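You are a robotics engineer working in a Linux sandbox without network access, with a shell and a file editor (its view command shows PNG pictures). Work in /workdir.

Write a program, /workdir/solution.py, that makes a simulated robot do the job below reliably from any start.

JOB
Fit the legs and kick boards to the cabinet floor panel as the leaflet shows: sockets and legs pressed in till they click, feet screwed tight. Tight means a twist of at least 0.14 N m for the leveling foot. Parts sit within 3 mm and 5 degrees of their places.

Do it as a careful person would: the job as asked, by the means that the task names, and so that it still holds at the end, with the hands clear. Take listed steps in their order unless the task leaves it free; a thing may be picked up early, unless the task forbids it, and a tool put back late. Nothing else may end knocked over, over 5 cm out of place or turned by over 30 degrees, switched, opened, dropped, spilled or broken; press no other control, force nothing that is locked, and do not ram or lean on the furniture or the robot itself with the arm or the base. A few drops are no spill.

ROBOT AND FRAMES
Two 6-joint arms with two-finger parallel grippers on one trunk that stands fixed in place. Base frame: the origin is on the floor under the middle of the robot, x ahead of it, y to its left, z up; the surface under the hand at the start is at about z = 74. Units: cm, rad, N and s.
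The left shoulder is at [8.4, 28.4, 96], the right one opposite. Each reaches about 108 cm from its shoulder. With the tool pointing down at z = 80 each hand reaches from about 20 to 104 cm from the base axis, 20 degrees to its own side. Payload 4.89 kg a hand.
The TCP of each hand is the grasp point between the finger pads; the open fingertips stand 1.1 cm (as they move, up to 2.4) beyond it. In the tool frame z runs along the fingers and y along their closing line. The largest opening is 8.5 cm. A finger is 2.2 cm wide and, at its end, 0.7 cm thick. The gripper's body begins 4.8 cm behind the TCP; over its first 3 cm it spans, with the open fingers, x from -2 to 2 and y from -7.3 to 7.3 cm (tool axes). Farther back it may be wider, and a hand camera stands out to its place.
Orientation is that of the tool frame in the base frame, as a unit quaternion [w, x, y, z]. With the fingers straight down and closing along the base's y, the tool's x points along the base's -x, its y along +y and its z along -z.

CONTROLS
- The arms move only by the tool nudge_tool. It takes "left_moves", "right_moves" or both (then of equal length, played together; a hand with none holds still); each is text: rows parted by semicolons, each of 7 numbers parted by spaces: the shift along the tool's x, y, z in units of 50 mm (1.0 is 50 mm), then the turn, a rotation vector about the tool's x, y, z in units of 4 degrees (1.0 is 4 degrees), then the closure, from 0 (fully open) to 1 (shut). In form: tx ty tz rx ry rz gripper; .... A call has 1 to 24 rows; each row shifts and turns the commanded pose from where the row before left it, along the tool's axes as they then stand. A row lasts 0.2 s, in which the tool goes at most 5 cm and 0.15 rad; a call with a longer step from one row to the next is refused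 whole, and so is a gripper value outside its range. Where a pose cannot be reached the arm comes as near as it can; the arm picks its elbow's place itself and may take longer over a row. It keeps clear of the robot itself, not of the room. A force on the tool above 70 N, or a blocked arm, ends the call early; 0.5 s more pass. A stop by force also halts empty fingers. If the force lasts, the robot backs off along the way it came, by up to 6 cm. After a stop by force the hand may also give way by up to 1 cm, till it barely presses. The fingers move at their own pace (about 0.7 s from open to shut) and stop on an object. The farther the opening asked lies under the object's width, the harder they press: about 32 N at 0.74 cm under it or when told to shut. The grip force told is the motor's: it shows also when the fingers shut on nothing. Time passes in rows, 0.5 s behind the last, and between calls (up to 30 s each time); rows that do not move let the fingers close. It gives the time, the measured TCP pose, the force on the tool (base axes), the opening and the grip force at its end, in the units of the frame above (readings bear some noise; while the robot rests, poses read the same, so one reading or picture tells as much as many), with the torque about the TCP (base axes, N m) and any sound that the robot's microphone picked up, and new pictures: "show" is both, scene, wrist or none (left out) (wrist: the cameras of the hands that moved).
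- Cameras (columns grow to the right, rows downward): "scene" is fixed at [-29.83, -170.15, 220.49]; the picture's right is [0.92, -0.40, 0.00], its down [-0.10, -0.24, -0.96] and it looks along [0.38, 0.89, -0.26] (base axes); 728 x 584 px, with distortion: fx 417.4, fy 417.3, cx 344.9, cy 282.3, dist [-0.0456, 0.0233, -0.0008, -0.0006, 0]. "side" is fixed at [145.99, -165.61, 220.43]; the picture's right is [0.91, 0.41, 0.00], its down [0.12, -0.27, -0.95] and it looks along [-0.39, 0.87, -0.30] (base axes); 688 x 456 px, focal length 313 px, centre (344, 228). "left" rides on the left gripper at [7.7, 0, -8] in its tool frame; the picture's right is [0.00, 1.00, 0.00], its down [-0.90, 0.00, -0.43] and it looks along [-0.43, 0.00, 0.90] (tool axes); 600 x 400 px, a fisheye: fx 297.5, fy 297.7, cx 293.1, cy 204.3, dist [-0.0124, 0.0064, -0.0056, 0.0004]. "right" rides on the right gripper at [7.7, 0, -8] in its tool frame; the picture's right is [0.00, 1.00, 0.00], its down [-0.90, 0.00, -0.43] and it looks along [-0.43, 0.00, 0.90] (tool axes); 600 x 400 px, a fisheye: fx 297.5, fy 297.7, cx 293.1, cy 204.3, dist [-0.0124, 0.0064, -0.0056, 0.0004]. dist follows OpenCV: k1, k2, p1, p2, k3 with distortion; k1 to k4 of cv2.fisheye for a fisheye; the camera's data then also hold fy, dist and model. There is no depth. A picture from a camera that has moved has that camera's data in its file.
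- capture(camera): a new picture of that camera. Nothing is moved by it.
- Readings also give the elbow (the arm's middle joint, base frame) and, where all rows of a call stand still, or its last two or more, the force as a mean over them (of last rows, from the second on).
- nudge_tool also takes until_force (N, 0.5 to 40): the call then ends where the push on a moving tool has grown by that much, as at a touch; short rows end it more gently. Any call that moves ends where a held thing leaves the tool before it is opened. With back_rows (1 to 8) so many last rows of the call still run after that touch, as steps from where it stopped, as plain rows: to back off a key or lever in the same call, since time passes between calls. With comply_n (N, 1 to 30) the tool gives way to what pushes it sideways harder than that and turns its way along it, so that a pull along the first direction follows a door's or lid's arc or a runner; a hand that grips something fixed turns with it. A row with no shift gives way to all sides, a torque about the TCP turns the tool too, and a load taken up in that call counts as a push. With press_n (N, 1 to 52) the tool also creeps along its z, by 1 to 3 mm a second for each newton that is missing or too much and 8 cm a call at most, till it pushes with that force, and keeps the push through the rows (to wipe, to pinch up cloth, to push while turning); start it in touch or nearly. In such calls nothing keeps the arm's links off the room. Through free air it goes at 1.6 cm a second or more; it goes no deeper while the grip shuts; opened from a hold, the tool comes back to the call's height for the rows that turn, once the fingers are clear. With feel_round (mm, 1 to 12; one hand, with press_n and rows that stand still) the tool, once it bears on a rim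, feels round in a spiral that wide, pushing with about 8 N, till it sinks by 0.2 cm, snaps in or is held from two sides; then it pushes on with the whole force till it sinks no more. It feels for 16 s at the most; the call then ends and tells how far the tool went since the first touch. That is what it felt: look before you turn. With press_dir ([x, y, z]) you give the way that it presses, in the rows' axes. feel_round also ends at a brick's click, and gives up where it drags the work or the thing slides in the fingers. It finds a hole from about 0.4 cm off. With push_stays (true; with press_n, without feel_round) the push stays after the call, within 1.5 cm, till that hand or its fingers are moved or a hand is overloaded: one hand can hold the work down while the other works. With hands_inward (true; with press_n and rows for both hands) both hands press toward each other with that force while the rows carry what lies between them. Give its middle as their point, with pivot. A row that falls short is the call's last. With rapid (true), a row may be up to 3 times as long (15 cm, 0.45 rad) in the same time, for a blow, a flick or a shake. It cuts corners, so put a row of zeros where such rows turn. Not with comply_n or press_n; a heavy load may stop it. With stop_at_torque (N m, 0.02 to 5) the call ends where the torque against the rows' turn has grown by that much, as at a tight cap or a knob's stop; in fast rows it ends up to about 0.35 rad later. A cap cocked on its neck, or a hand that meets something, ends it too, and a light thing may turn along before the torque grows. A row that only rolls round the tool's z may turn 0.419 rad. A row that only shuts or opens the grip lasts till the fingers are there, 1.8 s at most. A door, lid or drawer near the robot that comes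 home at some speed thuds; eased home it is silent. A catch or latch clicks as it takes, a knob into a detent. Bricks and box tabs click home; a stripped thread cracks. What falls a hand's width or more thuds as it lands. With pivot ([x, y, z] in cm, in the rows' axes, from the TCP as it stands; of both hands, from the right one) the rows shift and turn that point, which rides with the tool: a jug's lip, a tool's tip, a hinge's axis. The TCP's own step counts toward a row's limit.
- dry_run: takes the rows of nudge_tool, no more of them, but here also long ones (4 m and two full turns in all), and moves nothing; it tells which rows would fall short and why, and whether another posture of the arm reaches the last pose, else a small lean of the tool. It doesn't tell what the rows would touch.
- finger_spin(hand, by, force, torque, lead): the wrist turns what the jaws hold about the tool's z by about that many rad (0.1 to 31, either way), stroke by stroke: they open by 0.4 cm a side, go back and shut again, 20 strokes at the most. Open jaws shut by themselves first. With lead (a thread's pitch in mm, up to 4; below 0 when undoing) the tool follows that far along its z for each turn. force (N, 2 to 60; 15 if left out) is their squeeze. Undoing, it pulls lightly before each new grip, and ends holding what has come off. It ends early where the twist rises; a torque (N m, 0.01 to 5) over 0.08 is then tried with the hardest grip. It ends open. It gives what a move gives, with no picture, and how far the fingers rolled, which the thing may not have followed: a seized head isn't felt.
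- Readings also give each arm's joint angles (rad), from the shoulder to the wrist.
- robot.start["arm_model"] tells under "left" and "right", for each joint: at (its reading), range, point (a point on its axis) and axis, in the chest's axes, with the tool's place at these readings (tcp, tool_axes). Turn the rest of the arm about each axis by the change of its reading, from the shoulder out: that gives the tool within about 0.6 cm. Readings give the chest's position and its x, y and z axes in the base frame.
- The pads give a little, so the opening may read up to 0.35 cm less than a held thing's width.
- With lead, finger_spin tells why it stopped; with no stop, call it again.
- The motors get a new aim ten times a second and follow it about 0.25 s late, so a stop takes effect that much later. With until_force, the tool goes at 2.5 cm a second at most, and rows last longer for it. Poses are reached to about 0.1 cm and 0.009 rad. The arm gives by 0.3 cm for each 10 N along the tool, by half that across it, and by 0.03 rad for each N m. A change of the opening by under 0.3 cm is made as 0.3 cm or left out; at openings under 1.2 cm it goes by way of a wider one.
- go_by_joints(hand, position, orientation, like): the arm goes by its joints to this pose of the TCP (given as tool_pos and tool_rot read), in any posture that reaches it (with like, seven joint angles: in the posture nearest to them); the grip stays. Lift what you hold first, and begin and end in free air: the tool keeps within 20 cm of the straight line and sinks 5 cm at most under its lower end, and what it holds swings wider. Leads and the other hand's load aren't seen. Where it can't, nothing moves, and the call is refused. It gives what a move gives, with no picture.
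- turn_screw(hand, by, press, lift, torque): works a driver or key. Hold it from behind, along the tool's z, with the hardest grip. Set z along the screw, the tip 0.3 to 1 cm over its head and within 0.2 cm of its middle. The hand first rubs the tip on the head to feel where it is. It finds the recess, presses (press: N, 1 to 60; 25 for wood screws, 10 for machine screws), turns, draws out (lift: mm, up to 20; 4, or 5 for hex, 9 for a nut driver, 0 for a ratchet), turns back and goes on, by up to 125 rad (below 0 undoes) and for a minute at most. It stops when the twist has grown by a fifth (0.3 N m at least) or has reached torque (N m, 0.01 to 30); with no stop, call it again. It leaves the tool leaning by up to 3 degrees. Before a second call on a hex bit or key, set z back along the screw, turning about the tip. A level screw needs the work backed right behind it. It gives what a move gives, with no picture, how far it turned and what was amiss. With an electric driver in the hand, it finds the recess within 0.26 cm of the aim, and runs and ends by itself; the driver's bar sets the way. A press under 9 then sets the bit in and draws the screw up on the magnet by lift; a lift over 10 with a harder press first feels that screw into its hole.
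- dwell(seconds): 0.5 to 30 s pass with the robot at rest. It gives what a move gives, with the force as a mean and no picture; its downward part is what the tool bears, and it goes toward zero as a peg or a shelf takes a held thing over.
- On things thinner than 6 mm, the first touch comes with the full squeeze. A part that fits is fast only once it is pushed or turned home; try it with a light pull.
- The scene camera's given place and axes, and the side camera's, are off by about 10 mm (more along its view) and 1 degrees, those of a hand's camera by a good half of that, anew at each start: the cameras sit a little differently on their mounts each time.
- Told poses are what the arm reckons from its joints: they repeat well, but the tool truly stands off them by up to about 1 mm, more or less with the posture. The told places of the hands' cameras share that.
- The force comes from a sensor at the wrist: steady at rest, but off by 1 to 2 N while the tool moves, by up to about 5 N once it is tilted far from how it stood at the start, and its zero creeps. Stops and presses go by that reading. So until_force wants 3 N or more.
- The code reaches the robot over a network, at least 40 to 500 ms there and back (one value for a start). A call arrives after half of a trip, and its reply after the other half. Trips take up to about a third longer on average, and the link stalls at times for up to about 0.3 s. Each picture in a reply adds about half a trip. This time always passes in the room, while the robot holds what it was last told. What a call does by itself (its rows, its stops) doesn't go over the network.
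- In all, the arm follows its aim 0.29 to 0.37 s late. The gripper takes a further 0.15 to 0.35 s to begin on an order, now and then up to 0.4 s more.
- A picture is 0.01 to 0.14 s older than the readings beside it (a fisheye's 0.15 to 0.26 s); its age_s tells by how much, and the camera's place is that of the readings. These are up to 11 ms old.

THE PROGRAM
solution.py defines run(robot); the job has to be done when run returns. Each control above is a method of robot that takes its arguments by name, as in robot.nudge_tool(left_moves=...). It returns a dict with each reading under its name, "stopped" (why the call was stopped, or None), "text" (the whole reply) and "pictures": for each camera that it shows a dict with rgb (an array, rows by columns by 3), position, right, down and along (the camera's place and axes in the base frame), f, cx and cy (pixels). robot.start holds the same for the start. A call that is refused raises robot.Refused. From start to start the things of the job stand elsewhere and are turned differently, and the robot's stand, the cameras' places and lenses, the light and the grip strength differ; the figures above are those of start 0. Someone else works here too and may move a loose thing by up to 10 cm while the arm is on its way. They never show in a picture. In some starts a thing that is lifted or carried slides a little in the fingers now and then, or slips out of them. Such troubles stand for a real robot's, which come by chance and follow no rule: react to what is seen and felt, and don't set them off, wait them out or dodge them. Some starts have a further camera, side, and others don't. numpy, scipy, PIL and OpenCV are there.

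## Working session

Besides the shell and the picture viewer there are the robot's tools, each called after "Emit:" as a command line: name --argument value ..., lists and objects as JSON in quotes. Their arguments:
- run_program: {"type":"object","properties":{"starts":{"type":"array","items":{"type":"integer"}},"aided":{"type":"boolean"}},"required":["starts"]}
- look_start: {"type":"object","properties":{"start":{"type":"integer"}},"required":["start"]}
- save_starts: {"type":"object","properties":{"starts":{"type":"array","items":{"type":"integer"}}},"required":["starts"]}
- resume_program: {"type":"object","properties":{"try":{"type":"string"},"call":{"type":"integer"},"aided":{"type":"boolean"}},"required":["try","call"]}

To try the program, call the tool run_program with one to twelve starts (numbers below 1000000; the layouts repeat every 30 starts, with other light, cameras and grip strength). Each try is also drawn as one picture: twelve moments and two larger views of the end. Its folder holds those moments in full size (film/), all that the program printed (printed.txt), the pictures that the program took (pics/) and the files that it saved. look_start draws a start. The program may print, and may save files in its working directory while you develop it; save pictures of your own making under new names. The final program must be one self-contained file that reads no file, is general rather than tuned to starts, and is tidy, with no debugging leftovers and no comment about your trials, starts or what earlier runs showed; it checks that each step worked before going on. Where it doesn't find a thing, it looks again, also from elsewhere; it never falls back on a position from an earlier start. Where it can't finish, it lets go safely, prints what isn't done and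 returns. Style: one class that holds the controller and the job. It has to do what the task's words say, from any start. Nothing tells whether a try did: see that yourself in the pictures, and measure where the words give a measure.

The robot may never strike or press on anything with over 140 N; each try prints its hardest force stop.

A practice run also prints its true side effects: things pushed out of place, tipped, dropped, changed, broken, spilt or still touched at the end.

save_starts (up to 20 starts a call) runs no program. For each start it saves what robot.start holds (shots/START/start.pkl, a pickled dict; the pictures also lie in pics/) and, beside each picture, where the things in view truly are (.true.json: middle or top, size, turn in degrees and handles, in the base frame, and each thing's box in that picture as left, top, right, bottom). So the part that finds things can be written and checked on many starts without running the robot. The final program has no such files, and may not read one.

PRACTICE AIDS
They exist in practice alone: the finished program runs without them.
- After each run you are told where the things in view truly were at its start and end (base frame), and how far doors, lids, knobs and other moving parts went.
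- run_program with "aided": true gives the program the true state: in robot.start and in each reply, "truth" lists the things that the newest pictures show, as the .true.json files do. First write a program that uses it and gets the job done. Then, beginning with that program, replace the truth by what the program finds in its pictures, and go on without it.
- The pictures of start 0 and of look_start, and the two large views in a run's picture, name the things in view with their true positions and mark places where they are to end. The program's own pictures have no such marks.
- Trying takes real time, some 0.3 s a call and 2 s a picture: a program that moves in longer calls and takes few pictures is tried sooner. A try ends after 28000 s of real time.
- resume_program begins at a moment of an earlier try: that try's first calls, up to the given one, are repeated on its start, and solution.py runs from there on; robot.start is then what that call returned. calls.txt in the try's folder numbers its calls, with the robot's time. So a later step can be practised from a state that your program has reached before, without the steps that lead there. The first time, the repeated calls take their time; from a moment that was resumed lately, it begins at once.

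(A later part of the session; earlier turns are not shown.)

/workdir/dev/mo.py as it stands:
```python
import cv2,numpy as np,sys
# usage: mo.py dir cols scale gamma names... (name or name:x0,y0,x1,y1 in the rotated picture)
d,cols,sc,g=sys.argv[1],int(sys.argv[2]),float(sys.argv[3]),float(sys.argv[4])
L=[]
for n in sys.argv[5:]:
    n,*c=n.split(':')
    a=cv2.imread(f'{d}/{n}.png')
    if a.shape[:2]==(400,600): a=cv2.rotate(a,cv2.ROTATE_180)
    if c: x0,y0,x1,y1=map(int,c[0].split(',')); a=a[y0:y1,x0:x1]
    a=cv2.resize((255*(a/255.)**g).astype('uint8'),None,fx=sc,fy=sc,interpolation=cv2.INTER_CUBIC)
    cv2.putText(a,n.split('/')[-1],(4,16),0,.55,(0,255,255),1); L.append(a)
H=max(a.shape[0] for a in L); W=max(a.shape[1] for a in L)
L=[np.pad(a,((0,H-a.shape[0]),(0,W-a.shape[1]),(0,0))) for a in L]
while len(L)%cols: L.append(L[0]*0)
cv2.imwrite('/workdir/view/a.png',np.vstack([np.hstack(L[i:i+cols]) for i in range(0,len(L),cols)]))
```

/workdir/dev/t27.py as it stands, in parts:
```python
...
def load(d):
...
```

```bash
cd /workdir; python3 dev/mo.py runs/027_start137/pics 2 1 0.7 259_right 266_right 272_right 340_right && python3 - <<'E'
import pickle
f=open('runs/027_start137/calls.pkl','rb'); n=0
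while 1:
    try: nm,k,r=pickle.load(f)
    except EOFError: break
    if 220<=n<=233: print(n,nm,{a:r.get('right_'+a) for a in ('tool_pos','tool_rot','contact_force','wrist_torque','finger_gap')},[t for t in r.get('truth',[]) if 'side' in t['name']][:1], r['text'][-200:] if r.get('stopped') else '')
    n+=1
E
sed -n 255,285p runs/027_start137/calls.txt | cut -c1-120
```

```text
220 nudge_tool {'tool_pos': [82.75, -54.21, 88.48], 'tool_rot': [0.002, 0.01, 1.0, 0.0], 'contact_force': [-0.8, -0.5, 0.8], 'wrist_torque': [0.08, -0.11, 0.02], 'finger_gap': 3.25} [{'name': 'side kick board', 'centre': [86.0, -51.6, 78.1], 'size': [24.9, 6.4, 8.2], 'yaw': -1.0, 'tilt': 0, 'foot_top_z': [74.0, 82.2]}] 
221 capture {'tool_pos': None, 'tool_rot': None, 'contact_force': None, 'wrist_torque': None, 'finger_gap': None} [{'name': 'side kick board', 'centre': [86.0, -51.6, 78.1], 'size': [24.9, 6.4, 8.2], 'yaw': -1.0, 'tilt': 0, 'foot_top_z': [74.0, 82.2]}] 
222 nudge_tool {'tool_pos': [82.6, -54.22, 87.53], 'tool_rot': [-0.001, 0.015, 1.0, 0.006], 'contact_force': [-0.5, -0.4, 0.9], 'wrist_torque': [0.06, -0.08, 0.02], 'finger_gap': 3.25} [{'name': 'side kick board', 'centre': [86.0, -51.6, 78.1], 'size': [24.9, 6.4, 8.2], 'yaw': -1.0, 'tilt': 0, 'foot_top_z': [74.0, 82.2]}] 
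223 nudge_tool {'tool_pos': [82.6, -54.13, 81.49], 'tool_rot': [0.003, 0.011, 1.0, 0.008], 'contact_force': [-0.6, 0.1, 1.4], 'wrist_torque': [-0.02, -0.07, 0.02], 'finger_gap': 3.25} [{'name': 'side kick board', 'centre': [95.0, -51.9, 78.1], 'size': [24.9, 6.4, 8.2], 'yaw': -1.0, 'tilt': 0, 'foot_top_z': [74.0, 82.2]}] 
224 nudge_tool {'tool_pos': [82.6, -54.13, 81.49], 'tool_rot': [0.003, 0.012, 1.0, 0.007], 'contact_force': [-0.8, -0.3, 2.0], 'wrist_torque': [-0.06, 0.03, -0.01], 'finger_gap': 1.2} [{'name': 'side kick board', 'centre': [95.0, -51.8, 78.1], 'size': [24.9, 6.4, 8.2], 'yaw': -2.0, 'tilt': 0, 'foot_top_z': [74.0, 82.2]}] 
225 nudge_tool {'tool_pos': [82.59, -54.16, 85.53], 'tool_rot': [0.001, 0.011, 1.0, 0.008], 'contact_force': [-0.6, -0.5, -0.7], 'wrist_torque': [0.06, 0.06, 0.01], 'finger_gap': 1.2} [{'name': 'side kick board', 'centre': [94.6, -51.7, 80.2], 'size': [24.9, 6.4, 8.2], 'yaw': -1.0, 'tilt': 10, 'foot_top_z': [74.0, 86.4]}] 
226 nudge_tool {'tool_pos': [82.51, -54.17, 97.46], 'tool_rot': [-0.001, 0.011, 1.0, 0.008], 'contact_force': [-0.4, 0.1, -0.8], 'wrist_torque': [-0.02, 0.12, 0.01], 'finger_gap': 1.2} [{'name': 'side kick board', 'centre': [93.7, -51.7, 90.0], 'size': [24.9, 6.4, 8.2], 'yaw': -1.0, 'tilt': 21, 'foot_top_z': [81.7, 98.2]}] 
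227 nudge_tool {'tool_pos': [75.55, -25.17, 91.74], 'tool_rot': [0.002, -0.003, 1.0, 0.001], 'contact_force': [-0.8, 0.0, -0.6], 'wrist_torque': [0.0, 0.06, 0.03], 'finger_gap': 1.2} [{'name': 'side kick board', 'centre': [86.5, -22.4, 83.9], 'size': [24.9, 6.4, 8.2], 'yaw': 0.0, 'tilt': 22, 'foot_top_z': [75.4, 92.5]}] 
228 capture {'tool_pos': None, 'tool_rot': None, 'contact_force': None, 'wrist_torque': None, 'finger_gap': None} [{'name': 'side kick board', 'centre': [86.5, -22.4, 83.9], 'size': [24.9, 6.4, 8.2], 'yaw': 0.0, 'tilt': 22, 'foot_top_z': [75.4, 92.5]}] 
229 nudge_tool {'tool_pos': [75.53, -25.15, 93.79], 'tool_rot': [0.003, -0.003, 1.0, 0.001], 'contact_force': [-0.8, -0.1, -0.5], 'wrist_torque': [0.02, 0.06, 0.01], 'finger_gap': 1.2} [{'name': 'side kick board', 'centre': [86.5, -22.4, 85.9], 'size': [24.9, 6.4, 8.2], 'yaw': 0.0, 'tilt': 23, 'foot_top_z': [77.3, 94.5]}] 
230 nudge_tool {'tool_pos': [75.55, -25.2, 96.3], 'tool_rot': [0.003, -0.003, 1.0, 0.001], 'contact_force': [-1.2, -0.7, -0.7], 'wrist_torque': [0.09, -0.01, 0.02], 'finger_gap': 1.2} [{'name': 'side kick board', 'centre': [86.5, -22.5, 88.4], 'size': [24.9, 6.4, 8.2], 'yaw': 0.0, 'tilt': 23, 'foot_top_z': [79.8, 97.0]}] 
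231 nudge_tool {'tool_pos': [75.94, -19.11, 96.38], 'tool_rot': [0.116, -0.578, 0.802, 0.094], 'contact_force': [-0.8, -0.3, 0.5], 'wrist_torque': [0.02, -0.09, -0.04], 'finger_gap': 0.0} [{'name': 'side kick board', 'centre': [88.2, -21.8, 76.7], 'size': [24.9, 6.4, 8.2], 'yaw': -3.0, 'tilt': 28, 'foot_top_z': [71.6, 81.8]}]  0.01, 95.99]
chest axes: [[1.0, 0.0, 0.0], [0.0, 1.0, -0.0001], [0.0, 0.0001, 1.0]]
heard: pop
stopped in row 11 (right hand): the held thing left the tool; the commanded pose is now the measured one
232 nudge_tool {'tool_pos': [84.71, 0.55, 95.72], 'tool_rot': [0.157, 0.0, 0.988, 0.0], 'contact_force': [-1.9, -0.2, 1.5], 'wrist_torque': [0.05, -0.18, 0.04], 'finger_gap': 8.53} [{'name': 'side kick board', 'centre': [88.2, -21.8, 76.7], 'size': [24.9, 6.4, 8.2], 'yaw': -3.0, 'tilt': 28, 'foot_top_z': [71.6, 81.8]}] 
233 capture {'tool_pos': None, 'tool_rot': None, 'contact_force': None, 'wrist_torque': None, 'finger_gap': None} [{'name': 'side kick board', 'centre': [88.2, -21.8, 76.7], 'size': [24.9, 6.4, 8.2], 'yaw': -3.0, 'tilt': 28, 'foot_top_z': [71.6, 81.8]}] 
255 715.8 s nudge_tool
256 721.5 s nudge_tool
257 723.5 s nudge_tool
258 726.0 s nudge_tool
259 726.3 s capture
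260 729.5 s nudge_tool
261 729.8 s capture
262 733.2 s nudge_tool
263 736.7 s nudge_tool
264 740.5 s nudge_tool
265 744.8 s nudge_tool
266 749.8 s nudge_tool
267 751.8 s nudge_tool
268 754.2 s nudge_tool
269 754.6 s capture
270 759.0 s nudge_tool
271 759.4 s capture
272 763.7 s nudge_tool
273 764.0 s capture
274 768.7 s nudge_tool
275 769.1 s capture
276 776.7 s nudge_tool
277 777.1 s capture
278 780.6 s nudge_tool
279 781.0 s capture
280 784.3 s nudge_tool
281 784.7 s capture
282 789.0 s nudge_tool
283 789.5 s capture
284 792.8 s nudge_tool
285 793.2 s capture
```

View /workdir/view/a.png

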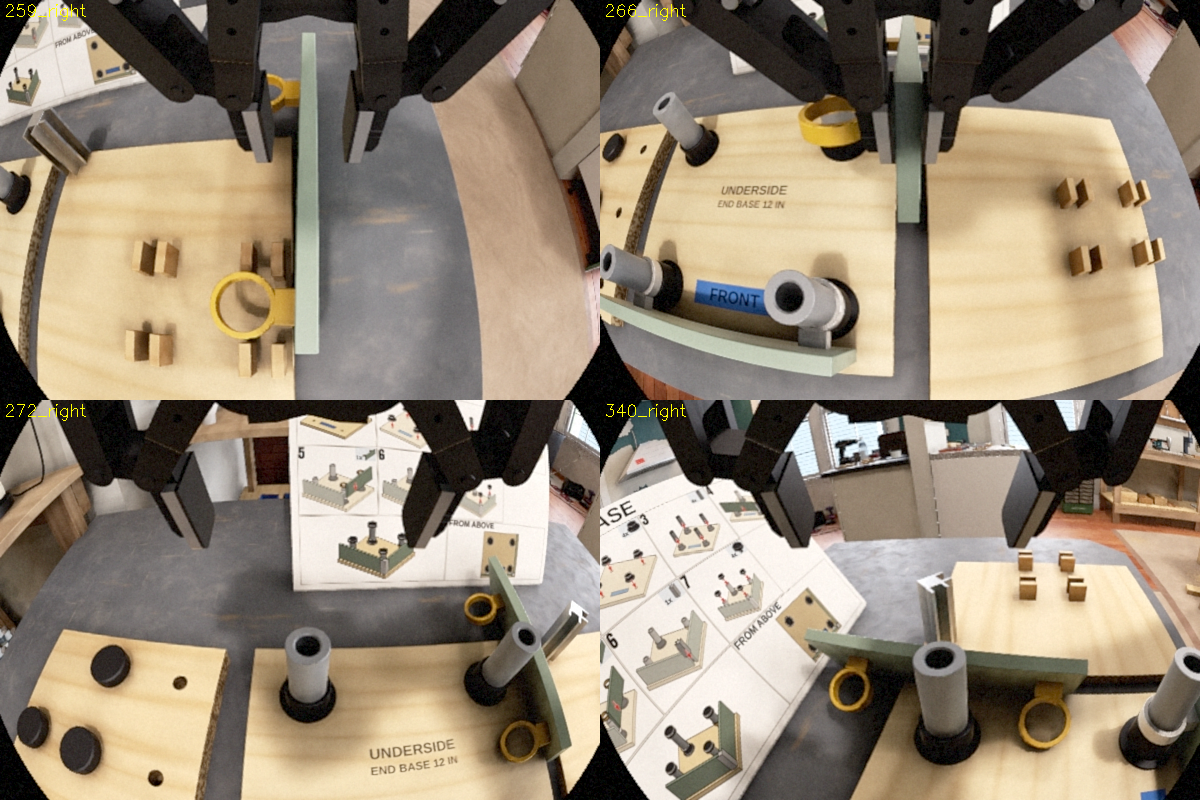

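```bash
cd /workdir; grep -n -B14 -A22 'TROUBLE' runs/027_start122/log.txt | cut -c1-200 | head -70; grep -n 'TROUBLE\|enter False\|pop' runs/027_start*/log.txt | grep -v start137 | cut -c1-160
```

```text
222-[ 431 1065.2   136]   stroke False sank 0.12 r p [87.82  0.19 88.45] F [3.  1.7 3.3] T [-0.26  0.82  0.08] gap 4.72 
223-[ 436 1080.1   136]   stroke False sank 0.15 r p [87.7   0.13 88.34] F [ 0.9 -1.2  6.6] T [0.   0.48 0.05] gap 4.76 
224-[ 441 1095.4   136]   stroke False sank 0.13 r p [87.57  0.15 88.2 ] F [1.2 0.8 7.8] T [-0.03  0.43  0.05] gap 4.79 
225-[ 446 1110.2   136]   stroke False sank 0.12 r p [87.42  0.06 88.05] F [0.6 0.1 7.3] T [0.03 0.39 0.03] gap 4.72 
226-[ 451 1124.0   136]   row STOP err [ 1.33 88.12] r p [87.34 -0.97 88.  ] F [ 1.9 -0.8  1.6] T [0.22 0.07 0.12] gap 4.76 in row 14 (right hand): the torque grew by the amount asked; t
227-[ 467 1145.1   137]   tighten False [0.11 0.17 0.19 0.16 0.21 0.19 0.19 0.18 0.18 0.19 0.19 0.22 0.22 0.23 0.22 0.21 0.19]
228-[ 468 1149.0   137]   stroke True sank 0.16 r p [87.82  0.71 87.88] F [-3.8 -4.6  4.2] T [0.24 0.18 0.05] gap 4.76 
229-[ 473 1162.0   137]   row STOP err [  2.32 126.39] r p [87.86 -1.53 87.92] F [ 1.2 -0.6  0.8] T [ 0.17 -0.02  0.04] gap 4.72 in row 8 (right hand): the torque grew by the amount asked; th
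230-[ 489 1183.1   137]   tighten False [0.06 0.14 0.15 0.17 0.21 0.2  0.18 0.21 0.21 0.24 0.22 0.21 0.25 0.22 0.23 0.22 0.23]
231-[ 491 1189.6   137]   stroke True sank 0.17 r p [87.64  1.03 87.82] F [3.2 4.4 4.3] T [0.02 0.32 0.16] gap 4.72 
232-[ 496 1202.6   137]   row STOP err [  2.33 115.12] r p [87.34 -1.41 87.85] F [ 0.2 -1.3  0.5] T [0.22 0.03 0.08] gap 4.72 in row 10 (right hand): the torque grew by the amount asked; t
233-[ 512 1223.6   137]   tighten False [0.09 0.19 0.18 0.21 0.23 0.21 0.19 0.24 0.19 0.21 0.24 0.21 0.23 0.24 0.24 0.19 0.24]
234-[ 513 1228.8   137]   stroke True sank 0.15 r p [87.81  1.3  87.76] F [-2.6  2.2  3.9] T [0.21 0.18 0.12] gap 4.72 
235-[ 517 1238.9   137]   LOST r p [88.47 -1.86 87.78] F [ 6.  -1.5  3.2] T [ 0.27 -0.2  -0.19] gap 3.99 
236:[ 517 1238.9   137] TROUBLE the foot is not in the fingers
237-[ 519 1243.8   137] ===== foot [8.5 9.5]
238-[ 521 1248.3   137]   panel d [-0.42  0.91 -0.06] [ 0.15 -0.22  1.71] score 0.48 | truth d [-0.03 -0.16 -0.02] yaw -93.0 tilt 0
239-[ 521 1248.3   138]   part foot True 0.67 [0.11 0.09 0.01] tilt 0.4 az 0.0
240-[ 526 1259.5   138] take [87.82  1.07 84.87] tilt 0.3 az -2.8 moved [0.11 0.38] score [0.69] gap 4.72 37.4 F [ 0.4 -1.3  0. ] | truth d [ 0.12  0.07 -0.13] yaw 36.0 tilt 0
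241-[ 527 1263.8   138]   stroke True sank 0.06 r p [87.64  1.09 87.15] F [-1.2 -7.4  3.9] T [0.24 0.   0.09] gap 4.72 
242-[ 532 1277.9   138]   row STOP err [ 0.36 56.84] r p [87.71  0.99 87.17] F [ 0.7 -0.8  0.7] T [ 0.18 -0.02 -0.05] gap 4.79 in row 17 (right hand): the torque grew by the amount asked; t
243-[ 542 1291.2   138]   tighten True [-0.08  0.2   0.21  0.25  0.26  0.3   0.27  0.29  0.31  0.32  0.91]
244-[ 542 1291.2   138]   stroke True sank 0.11 r p [87.72  1.02 87.13] F [ 0.9 -2.3 -0.3] T [ 0.12 -0.05  0.93] gap 4.79 
245-[ 546 1297.0   138] screwed True
246-[ 548 1302.7   138]   row STOP err [0.5  0.29] r p [88.17  1.14 89.24] F [ 0.6 -1.2  0.1] T [0.18 0.02 0.1 ] gap 0.0 in row 14 (right hand): force; 's line, as far along as the to
247-[ 549 1306.4   138]   sink 0.50 25 free r p [88.16  1.15 89.22] F [-3.4 -3.9 18.8] T [0.03 0.26 0.11] gap 0.0 
248-[ 550 1310.6   138]   sink 0.48 33 free r p [88.17  1.15 89.21] F [-10.8  -6.7  42.5] T [-0.05  0.53  0.1 ] gap 0.0 
249-[ 551 1314.6   138]   sink 0.47 40 stop r p [88.21  1.16 89.24] F [-2.2 -2.   4.7] T [0.12 0.11 0.07] gap 0.0 in row 18 (right hand): the force on the tool passed its limit
250-[ 552 1316.3   138]   pushed True
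251-[ 552 1316.3   138] ===== foot [-8.5 -9.5]
252-[ 552 1316.3   138] plan left foot [87.21 21.72 76.55] tilt 0.0 az 32.2 cost 0.7 final True open 6.8 lean 0->0 cam [-3.85  6.67 10.29] tcp [0.   0.   2.29] goal [ 69.76 -17.25  84.7 ] (0.2s)
253-[ 558 1332.6   139] take [87.19 21.71 76.55] tilt 0.3 az 32.3 moved [0.03 0.35] score [0.73] gap 4.76 37.7 F [0.2 0.1 1. ] | truth d [-0.01  0.01  0.05] yaw -90.0 tilt 0
254-[ 562 1340.0   139]   held d [0.   0.   0.06] [0.08 0.07 0.  ] score [0.66 0.67 0.68] | truth d [-0.12 -0.03  0.03] yaw -125.0 tilt 1
255-[ 562 1340.0   139]   panel d [-0.01  0.14  0.1 ] [-0.01 -0.06 -0.12] score 0.61 | truth d [-0.04 -0.02  0.07] yaw -93.0 tilt 0
256-[ 568 1351.2   139]   sink 0.89 5 stop l p [ 69.65 -17.07  88.34] F [3.  0.2 0.2] T [0.01 0.08 0.02] gap 4.76 in row 14 (left hand): force; 's line, as far along as the too
257-[ 568 1351.2   139] enter True -0.59 lined [-0.02  0.06 -0.06] [ 0.08 -0.15  0.  ]
258-[ 569 1352.4   139]   sink 0.60 4 stop l p [ 69.63 -17.07  88.34] F [ 0.  -0.4  1.4] T [-0.06  0.26 -0.01] gap 4.76 in row 3 (left hand): force; 's line, as far along as the tool
runs/027_start122/log.txt:88:[ 160  408.5    88] enter False 0.96 lined [-0.02  0.02  0.05] [ 0.1  -0.31  0.05]
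runs/027_start122/log.txt:93:[ 169  422.6    88] enter False 0.96 lined [0.04 0.01 0.01] [-0.18  0.18 -0.59]
runs/027_start122/log.txt:236:[ 517 1238.9   137] TROUBLE the foot is not in the fingers
runs/027_start124/log.txt:114:[ 218  624.6   106] enter False 0.93 lined [0.06 0.01 0.01] [-0.21  0.29 -0.35]
runs/027_start124/log.txt:119:[ 228  642.2   107] enter False 0.96 lined [ 0.   -0.    0.01] [-0.27 -0.33  0.18]
runs/027_start124/log.txt:124:[ 238  659.8   107] enter False 0.96 lined [0.02 0.01 0.05] [-0.17 -0.1   0.22]
runs/027_start124/log.txt:127:[ 242  667.5   107] enter False 0.96 lined [0.02 0.03 0.04] [-0.16  0.15  0.06]
runs/027_start124/log.txt:130:[ 246  675.1   107] enter False 0.97 lined [0.01 0.01 0.04] [-0.19 -0.1   0.06]
runs/027_start124/log.txt:133:[ 250  682.9   107] enter False 0.95 lined [0.01 0.   0.  ] [-0.32  0.17  0.08]
runs/027_start124/log.txt:139:[ 265  719.7   111] enter False 0.98 lined [-0.02  0.02  0.01] [-0.31 -0.07 -0.09]
runs/027_start124/log.txt:142:[ 269  727.3   111] enter False 1.01 lined [-0.04  0.02  0.04] [-0.51 -0.3  -0.06]
runs/027_start124/log.txt:145:[ 275  738.3   111] enter False 0.93 lined [-0.06 -0.02 -0.04] [-0.24 -0.01 -0.18]
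runs/027_start124/log.txt:148:[ 281  749.1   111] enter False 0.98 lined [ 0.06  0.04 -0.02] [-0.21 -0.24 -0.29]
runs/027_start126/log.txt:113:[ 198  490.8    91] enter False 0.98 lined [ 0.01  0.   -0.01] [-0.24  0.1   0.02]
runs/027_start126/log.txt:118:[ 209  507.3    91] enter False 0.98 lined [-0.01 -0.04 -0.01] [0.12 0.01 0.06]
runs/027_start126/log.txt:185:[ 373  910.0   151] TROUBLE the connector is not in the fingers
runs/027_start128/log.txt:112:[ 200  566.4    94] enter False 1.01 lined [-0.05  0.02  0.08] [ 0.09 -0.06  0.16]
runs/027_start128/log.txt:117:[ 211  586.3    95] enter False 0.95 lined [ 0.1   0.05 -0.02] [0.13 0.05 0.07]
runs/027_start128/log.txt:122:[ 221  604.5    95] enter False 0.99 lined [ 0.02 -0.04 -0.01] [ 0.16  0.05 -0.  ]
runs/027_start128/log.txt:125:[ 226  614.3    95] enter False 0.99 lined [-0.   -0.03  0.07] [ 0.23  0.04 -0.09]
runs/027_start128/log.txt:128:[ 232  625.7    95] enter False 0.97 lined [ 0.02 -0.08 -0.04] [ 0.15  0.21 -0.16]
runs/027_start128/log.txt:131:[ 238  636.9    95] enter False 1.00 lined [-0.02 -0.02  0.  ] [ 0.14  0.11 -0.15]
runs/027_start128/log.txt:177:[ 329  878.9   113] enter False 0.96 lined [ 0.04 -0.   -0.01] [0.1  0.07 0.38]
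runs/027_start130/log.txt:131:[ 226  633.6    95] TROUBLE the side board is not in the fingers
runs/027_start136/log.txt:62:[ 108  288.1    81] enter False 0.98 lined [-0.01 -0.03 -0.01] [ 0.13  0.14 -0.03]
runs/027_start136/log.txt:102:[ 179  445.1    86] enter False 0.97 lined [ 0.02 -0.    0.04] [-0.1  -0.1   0.12]
runs/027_start139/log.txt:97:[ 175  428.1    90] enter False 0.95 lined [-0.04  0.13  0.06] [-0.12  0.06  0.2 ]
runs/027_start139/log.txt:116:[ 211  502.4    94] enter False 0.97 lined [-0.    0.01 -0.02] [-0.08 -0.13  0.2 ]
runs/027_start139/log.txt:121:[ 220  515.7    94] enter False 1.02 lined [ 0.02 -0.01  0.01] [-0.16 -0.04  0.01]
runs/027_start139/log.txt:126:[ 231  532.2    95] enter False 1.06 lined [-0.01  0.06  0.06] [-0.15  0.01  0.  ]
runs/027_start139/log.txt:129:[ 237  541.2    95] enter False 0.97 lined [ 0.02 -0.03 -0.01] [-0.15  0.01  0.  ]
runs/027_start139/log.txt:132:[ 242  549.3    95] enter False 0.94 lined [0.01 0.04 0.03] [-0.15  0.01  0.  ]
runs/027_start139/log.txt:135:[ 248  558.6    95] enter False 1.01 lined [ 0.02  0.05 -0.09] [-0.13  0.01  0.16]
runs/027_start139/log.txt:141:[ 263  590.8    99] enter False 1.00 lined [ 0.02  0.02 -0.04] [-0.16  0.2  -0.08]
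runs/027_start139/log.txt:144:[ 267  597.2    99] enter False 1.00 lined [-0.01  0.   -0.03] [-0.13  0.19  0.08]
runs/027_start139/log.txt:147:[ 273  606.9    99] enter False 1.00 lined [-0.02 -0.02 -0.02] [-0.05 -0.4   0.05]
runs/027_start139/log.txt:150:[ 279  616.0    99] enter False 1.00 lined [-0.   -0.03 -0.  ] [-0.23 -0.05  0.17]
```

```bash
cd /workdir; cat dev/job/e_search.py; sed -n 1,130p dev/job/d_vision.py
```

```text
# --------------------------------------------------------------------------------- search

def view_weight(view, shape, centres, others):
    """How much a view counts for things at these places: less from afar, little if covered."""
    eye = view.camera[:3, 3]
    distance = np.linalg.norm(centres - eye, axis=-1)
    weight = np.clip(1.6 - distance / (35 + shape.size), 0, 1)
    if shape.size < 6:
        weight = weight * (distance < 50) * ~hidden(others, centres + Z * 0.5, eye, shrink=0.1)
    return weight, distance


def colour_fit(shape, poses, views, weights, spots=None):
    """How well each pose's colours agree with the views, from 0 to 1."""
    fit = 1
    for ranges, points in shape.paints[:spots]:
        points, total, count = place(poses, points[:spots]), 0, 0.15
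        for view, (weight, _) in zip(views, weights):
            index = pixel_index(view, project(view, points))
            tone = view.tone[index]
            excess = np.min([(((tone - np.clip(tone, *limits)) / np.float32([0.3, 0.04, 0.1])) ** 2).sum(-1)
                             for limits in np.float32(ranges)], 0)
            usable = view.usable.flat[index]
            total = total + weight * (usable * np.exp(-excess)).mean(-1)
            count = count + weight * usable.mean(-1)
        fit = fit * total / count
    return fit


def edge_fit(shape, poses, views, weights, count, slack):
    """The share of each pose's outline that lies within about slack (cm) of an edge."""
    total, seen = np.zeros(len(poses)), np.full(len(poses), 0.3)
    for view, (weight, distance) in zip(views, weights):
        for chunk in np.array_split(np.flatnonzero(weight), 1 + len(poses) * count // 60000):
            some = poses[chunk]
            eyes = ((view.camera[:3, 3] - some[:, :3, 3])[:, None] @ some[:, :3, :3])[:, 0]
            samples = shape.sights[(np.rint(5 * unit(eyes)).astype(int) + 5) @ (121, 11, 1), :count]
            miss, usable = edge_distance(view, place(some, shape.points[samples]),
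                                         shape.along[samples] @ some[:, :3, :3].swapaxes(1, 2))
            tolerance = np.maximum(1.5, slack * view.focal[0] / distance[chunk])[:, None]
            total[chunk] += weight[chunk] * (usable / (1 + (miss / tolerance) ** 2) ** 2).mean(1)
            seen[chunk] += weight[chunk] * usable.mean(1)
    return total / seen


def outline_fit(shape, pose, views, others=()):
    """The share of a pose's visible outline that lies on edges in the views."""
    total, seen = 0, 0.1
    for view in views:
        points, along, share = outline(view, shape, pose, others)
        if len(points) > 5:
            share *= view_weight(view, shape, pose[None, :3, 3], others)[0][0]
            total += share * (1 / (1 + (edge_distance(view, points, along)[0] / 2) ** 2) ** 2).mean()
            seen += share
    return total / seen


def agreement(shape, pose, views, others=()):
    """How well a pose agrees with the views in outline and colour, from 0 to 1."""
    weights = [view_weight(view, shape, pose[None, :3, 3], others) for view in views]
    return outline_fit(shape, pose, views, others) * min(1, 0.3 + colour_fit(shape, pose[None], views, weights)[0])


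def ground(fixtures, points):
    """The height of the table, or of the flat thing on it, under each point."""
    height = np.full(points.shape[:-1], TABLE)
    for thing in fixtures:
        slab = posed(thing.shape.solids[:1], thing.pose)[0]
        inside = (np.abs(local(slab, points)) < slab.half)[..., :2].all(-1)
        height[inside] = TABLE + 2 * slab.half[2]
    return height


def rated(shape, pose, views, others):
    """A thing at a pose, with a score for its agreement that is less if it floats or is sunk in."""
    def gap(points):
        points = place(pose, points)
        return np.minimum(points[:, 2] - TABLE, clearance(others, points)).min()

    unlikely = np.clip(max(gap(shape.points), -gap(shape.body)) - 0.35, 0, 0.4)
    return Record(shape=shape, pose=pose, score=agreement(shape, pose, views, others) * (1 - unlikely))


def unspun(shape, pose):
    """A round thing's pose, turned about its own axis till its y axis is level."""
    if not shape.round:
        return pose
    return frame(pose[:3, 3]) @ turn(Z, heading(pose[:3, 2])) @ turn(Y, lean(pose[:3, 2]))


def settle(shape, pose, views, fixtures, others):
    """Fits a pose to the views; where it is nearly at rest on the ground, fits it so."""
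    pose = unspun(shape, refine(shape, pose, views, [0.5, 0.5, 0.4, 6, 6, 8], others, (3, 2, 1.5, 1.5)))
    floor = ground(fixtures, pose[None, :3, 3])[0]
    for rest in shape.rests:
        level = np.cross(pose[:3, :3] @ rest[2, :3], Z)
        rise = floor + rest[2, 3] - pose[2, 3]
        if pose[2, :3] @ rest[2, :3] > 0.95 and abs(rise) < 0.7:
            resting = refine(shape, varied(pose, np.r_[0, 0, rise, level]), views,
                             [0.5, 0.5, 0.04, 0.2, 0.2, 8], others, (2, 1.5, 1.2))
            if agreement(shape, resting, views, others) > 0.94 * agreement(shape, pose, views, others):
                return unspun(shape, resting)
    return pose


def best_spread(poses, scores, count, cell, each):
    """The best poses, with no more than so many in any cell of the table."""
    order = np.argsort(-scores)[:40 * count]
    taken, chosen = {}, []
    for index, key in zip(order, map(tuple, np.floor(poses[order, :2, 3] / cell))):
        taken[key] = taken.get(key, 0) + 1
        if taken[key] <= each and scores[index] > 0:
            chosen.append(index)
    return poses[chosen[:count]]


def search(shape, views, area, fixtures=(), others=(), wanted=1):
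    """Likely poses of a shape within an area (low and high corner), best first, with scores."""
    def rate(poses, count, slack):
        weights = [view_weight(view, shape, poses[:, :3, 3], others) for view in views]
        sunk = -clearance(others, place(poses, shape.body[:24])).min(1)
        return (edge_fit(shape, poses, views, weights, count, slack) * np.clip(1.3 + slack - sunk, 0, 1)
                * np.minimum(1, 0.3 + colour_fit(shape, poses, views, weights)))

    step = np.clip(shape.size / 5, 0.7, 1.4)
    places = np.mgrid[area[0][0]:area[1][0]:step, area[0][1]:area[1][1]:step, 0:1].reshape(3, -1).T
    places[:, 2] = ground(fixtures, places)
    pool = []
    for rest in shape.rests:
        upright = shape.round and abs(rest[2, 2]) > 0.99
        turned = turn(Z, np.linspace(0, 360, 1 if upright else int(5 * shape.size / step), False)) @ rest
        centres = places + rest[2, 3] * Z
        weights = [view_weight(view, shape, centres, others) for view in views]
        likely = ((colour_fit(shape, frame(centres, rest[:3, :3]), views, weights, 1) > 0.3)
                  & (clearance(others, centres + 0.7 * Z) > 0.3))
        poses = moved(turned[None], places[likely, None]).reshape(-1, 4, 4)
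        weights = [[np.repeat(value[likely], len(turned)) for value in pair] for pair in weights]
        scores = edge_fit(shape, poses, views, weights, 14, 0.9 * step)
        if shape.size > 6:
            scores *= colour_fit(shape, poses, views, weights)
        poses = poses[np.argsort(-scores)[:2500]]
        pool.append(best_spread(poses, rate(poses, 48, 0.7 * step), 25 + 10 * wanted, 3, 5))
    poses, random = np.concatenate(pool), np.random.default_rng(0)
    free = 1 if fixtures else 0
    for scale in (0.5, 0.35, 0.25, 0.15, 0.1):
        changes = (random.normal(size=(len(poses), 20, 6)) * scale * step
                   * [1, 1, 0.7 * free, free / shape.size, free / shape.size, 1.3 / shape.size])
        changes[:, 0] = 0
        tried = varied(poses[:, None], changes)
        scores = rate(tried.reshape(-1, 4, 4), 48, 1.2 * scale * step).reshape(-1, 20)
        poses = best_spread(tried[np.arange(len(poses)), scores.argmax(1)], scores.max(1),
                            max(6 + 5 * wanted, int(0.6 * len(poses))), 3, 8)
    found = [rated(shape, settle(shape, pose, views, fixtures, others), views, others)
             for pose in best_spread(poses, rate(poses, 64, 0.1), 3 + 4 * wanted, 3, 3)]
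    return sorted(found, key=lambda thing: -thing.score)


def slid_sideways(thing, views):
    """The best pose along a flat thing's y axis, for one whose printed lines look like its edges."""
    poses = thing.pose @ shift(0, np.arange(-24, 24, 0.25), 0)
    weights = [view_weight(view, thing.shape, poses[:, :3, 3], ()) for view in views]
    poses = best_spread(poses, edge_fit(thing.shape, poses, views, weights, 64, 0.2), 6, 3, 1)
    return max((settle(thing.shape, pose, views, (), ()) for pose in [thing.pose, *poses]),
               key=lambda pose: outline_fit(thing.shape, pose, views))


def solids_of(things):
    return [solid for thing in things for solid in posed(thing.shape.solids, thing.pose)]


def distinct(found, counts, least, known):
    """The best finds that stand neither in each other nor in known things, up to so many of each shape."""
    kept = []
    for thing in sorted(found, key=lambda thing: -thing.score):
        room = clearance(solids_of(kept + known), place(thing.pose, thing.shape.points[:200]))
        if (thing.score > least and (room < 0.05).mean() < 0.15
                and sum(other.shape is thing.shape for other in kept) < counts[thing.shape.name]):
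            kept.append(thing)
    return kept


def bore_evidence(pose, views, others):
    """Above zero if the views show a leg's dark bore at the end where the pose has it, else below."""
    ring = turn(Z, np.arange(0, 360, 30.0))[:, :3, 0]
    evidence = 0
    for view, end in product(views, (1, -1)):
        points = place(pose, np.r_[0.25 * ring, 0.6 * ring, 1.25 * ring] + end * 4.25 * Z)
        eye, index = view.camera[:3, 3], pixel_index(view, project(view, points))
        facing = end * unit(eye - points[0]) @ pose[:3, 2]
        if facing > 0.3 and view.usable.flat[index].all() and hidden(others, points, eye, 0.1).mean() < 0.2:
            shade = np.median(view.tone[index[24:], 0]) - np.percentile(view.tone[index[:24], 0], 15)
            sharpness = facing * 25 / np.linalg.norm(eye - points[0])
            evidence += end * sharpness ** 2 * np.clip((shade - 0.4) / 0.25, -1, 2)
    return evidence


# ------------------------------------------------------------------------------- pictures

BINS = 8
LEVEL, CANNY = 40, 22


def project(view, points):
    """Pixels of points in a fisheye view."""
    q = ((points - view.camera[:3, 3]) @ view.camera[:3, :3]).astype(np.float32)
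    radius = np.sqrt(q[..., 0] ** 2 + q[..., 1] ** 2) + 1e-6
    angle = np.minimum(np.arctan2(radius, q[..., 2]), 1.5)
    square, k = angle * angle, view.lens
    scale = angle * (1 + square * (k[0] + square * (k[1] + square * (k[2] + square * k[3])))) / radius
    return q[..., :2] * scale[..., None] * view.focal + view.centre


def pixel_index(view, pixels):
    """Flat indices of pixels; those outside land on the picture's border."""
    rows, columns = view.usable.shape
    return (np.clip(pixels[..., 1] + 0.5, 0, rows - 1).astype(np.int32) * columns
            + np.clip(pixels[..., 0] + 0.5, 0, columns - 1).astype(np.int32))


def make_view(picture, tool, gap, correction, wood):
    """A hand camera's picture with its usable area and the distances to edges, by direction."""
    axes = np.column_stack([picture[name] for name in ("right", "down", "along")])
    told = frame(picture["position"], Rotation.from_matrix(axes).as_matrix())
    view = Record(shot=(picture, tool, gap), told=told, camera=told @ correction,
                  lens=np.float32(picture["dist"]), focal=np.float32([picture["f"], picture["fy"]]),
                  centre=np.float32([picture["cx"], picture["cy"]]),
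                  image=cv2.GaussianBlur(np.float32(picture["rgb"]), (0, 0), 0.7))
    rows, columns = view.image.shape[:2]
    usable = np.zeros((rows, columns), np.uint8)
    cv2.circle(usable, (int(picture["cx"]), int(picture["cy"])), int(1.06 * picture["f"]), 1, -1)
    balls = hand_balls(gap)
    centres = place(tool, balls[:, :3])
    ranges = np.linalg.norm(centres - view.camera[:3, 3], axis=1)
    for pixel, radius, distance in zip(project(view, centres), balls[:, 3], ranges):
        if radius < 1.5 < distance / 3:
            cv2.circle(usable, tuple(map(int, pixel)), int((radius + 0.2) * picture["f"] / distance), 0, -1)
    usable[:3], usable[-3:], usable[:, :3], usable[:, -3:] = 0, 0, 0, 0
    view.usable = usable > 0
    tone = np.log((view.image + 4) / np.float32(wood + 4)).reshape(-1, 3)
    view.tone = np.c_[tone[:, 1], tone[:, 0] - tone[:, 1], tone[:, 2] - tone[:, 1]]
    view.level = cv2.GaussianBlur(view.image.max(2), (0, 0), 3) + LEVEL
    smooth = cv2.GaussianBlur(view.image, (0, 0), 0.8)
    dx, dy = (cv2.Sobel(smooth, -1, *order) / view.level[..., None] * 125 for order in ((1, 0), (0, 1)))
    strongest = (dx * dx + dy * dy).argmax(2)[..., None]
    dx, dy = (np.take_along_axis(d, strongest, 2)[..., 0] for d in (dx, dy))
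    edges = cv2.Canny(dx.astype(np.int16), dy.astype(np.int16), CANNY, 2 * CANNY, L2gradient=True) > 0
    direction = np.arctan2(dx, -dy) / np.pi * BINS
    view.edges = np.stack([
        cv2.distanceTransform(np.uint8(~(edges & (np.abs((direction - i + BINS / 2) % BINS - BINS / 2) < 0.9))),
                              cv2.DIST_L2, 3) for i in range(BINS)]).reshape(BINS, -1)
    return view


def edge_distance(view, points, along):
    """Pixels from each model point to the nearest edge that runs the same way; and if it shows."""
    pixels = project(view, points)
    step = project(view, points + 0.1 * along) - pixels
    direction = np.rint(np.arctan2(step[..., 1], step[..., 0]) * (BINS / np.pi)).astype(np.int32) % BINS
    index = pixel_index(view, pixels)
    return view.edges[direction, index], view.usable.flat[index]


def outline(view, shape, pose, others=()):
    """Edge samples of a posed shape that a view shows, their directions, and the share in view."""
    eye = view.camera[:3, 3]
    seen = in_sight(shape, place(inverse(pose), eye[None]))[0]
    points, along = place(pose, shape.points[seen]), shape.along[seen] @ pose[:3, :3].T
    pixels = project(view, points)
    apart_enough = thinned(pixels, max(3, 110 / np.linalg.norm(pose[:3, 3] - eye)))
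    points, along, pixels = points[apart_enough], along[apart_enough], pixels[apart_enough]
    keep = view.usable.flat[pixel_index(view, pixels)] & (np.abs((unit(points - eye) * along).sum(-1)) < 0.97)
    keep[keep] = ~hidden(others, points[keep], eye, shrink=0.1)
    return points[keep], along[keep], keep.mean() if keep.any() else 0


def match_edges(view, points, along, reach):
    """For each model point, the edge found across it within reach: pixel, normal and weight."""
    pixels = project(view, points)
    tangent = unit(project(view, points + 0.1 * along) - pixels)
    normal = tangent[:, ::-1] * np.float32([-1, 1])
    offsets = np.arange(-2 * reach - 2, 2 * reach + 2.1, 0.5, dtype=np.float32)
    lines = pixels[:, None] + offsets[:, None] * normal[:, None]
    profile = sum(cv2.remap(view.image, np.float32(lines + side * tangent[:, None]), None, cv2.INTER_LINEAR)
                  for side in (-1.2, 0, 1.2)) / 3
    slope = np.linalg.norm(profile[:, 4:] - profile[:, :-4], axis=2)
    slope /= view.level.flat[pixel_index(view, pixels)][:, None]
    before, here, after = slope[:, :-2], slope[:, 1:-1], slope[:, 2:]
    offsets = offsets[3:-3]
    merit = (here >= before) * (here > after) * np.minimum(here, 0.5) * np.exp(-0.5 * (offsets / reach) ** 2)
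    best = np.arange(len(points)), merit.argmax(1)
    between_samples = 0.25 * (before - after)[best] / ((before + after - 2 * here)[best] - 1e-6)
    found = pixels + (offsets[best[1]] + np.clip(between_samples, -0.25, 0.25))[:, None] * normal
    weight = np.clip((here[best] - 0.05) / 0.15, 0, 1) * (merit[best] > 0)
    return found, normal, weight * view.usable.flat[pixel_index(view, found)]


def refine(shape, pose, views, spread, others=(), reaches=(4, 3, 2, 1.5, 1.2, 1.2), axes=np.eye(3)):
    """Least-squares fit of a pose to the edges in views.

    spread gives how far the pose may be off along and about the three axes (cm, degrees).
    """
    start, basis = pose, np.kron(np.eye(2), axes)
    prior = basis @ np.diag(np.r_[spread[:3], np.radians(spread[3:])] ** -2.0) @ basis.T
    for reach in reaches:
        system, target = prior.copy(), prior @ difference(pose, start)
        for view in views:
            points, along, _ = outline(view, shape, pose, others)
            if len(points) < 6:
                continue
            found, normal, weight = match_edges(view, points, along, reach)
            pixels = project(view, points)
            miss = ((found - pixels) * normal).sum(1)
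            slopes = np.stack([((project(view, points + 0.02 * axis) - pixels) * normal).sum(1) / 0.02
                               for axis in np.eye(3)], 1)
            jacobian = np.c_[slopes, np.cross(points - pose[:3, 3], slopes)]
            weight = weight / (1 + (miss / (0.6 * reach)) ** 2) ** 2 * min(1, 60 / len(points))
            system += jacobian.T * weight @ jacobian
            target += jacobian.T @ (weight * miss)
        pose = varied(pose, np.linalg.solve(system, target))
    return pose


def hunt(shape, pose, views, spread, others=(), axes=np.eye(3)):
    """Like refine, but first tries many poses within the spread, in case the thing has shifted."""
```

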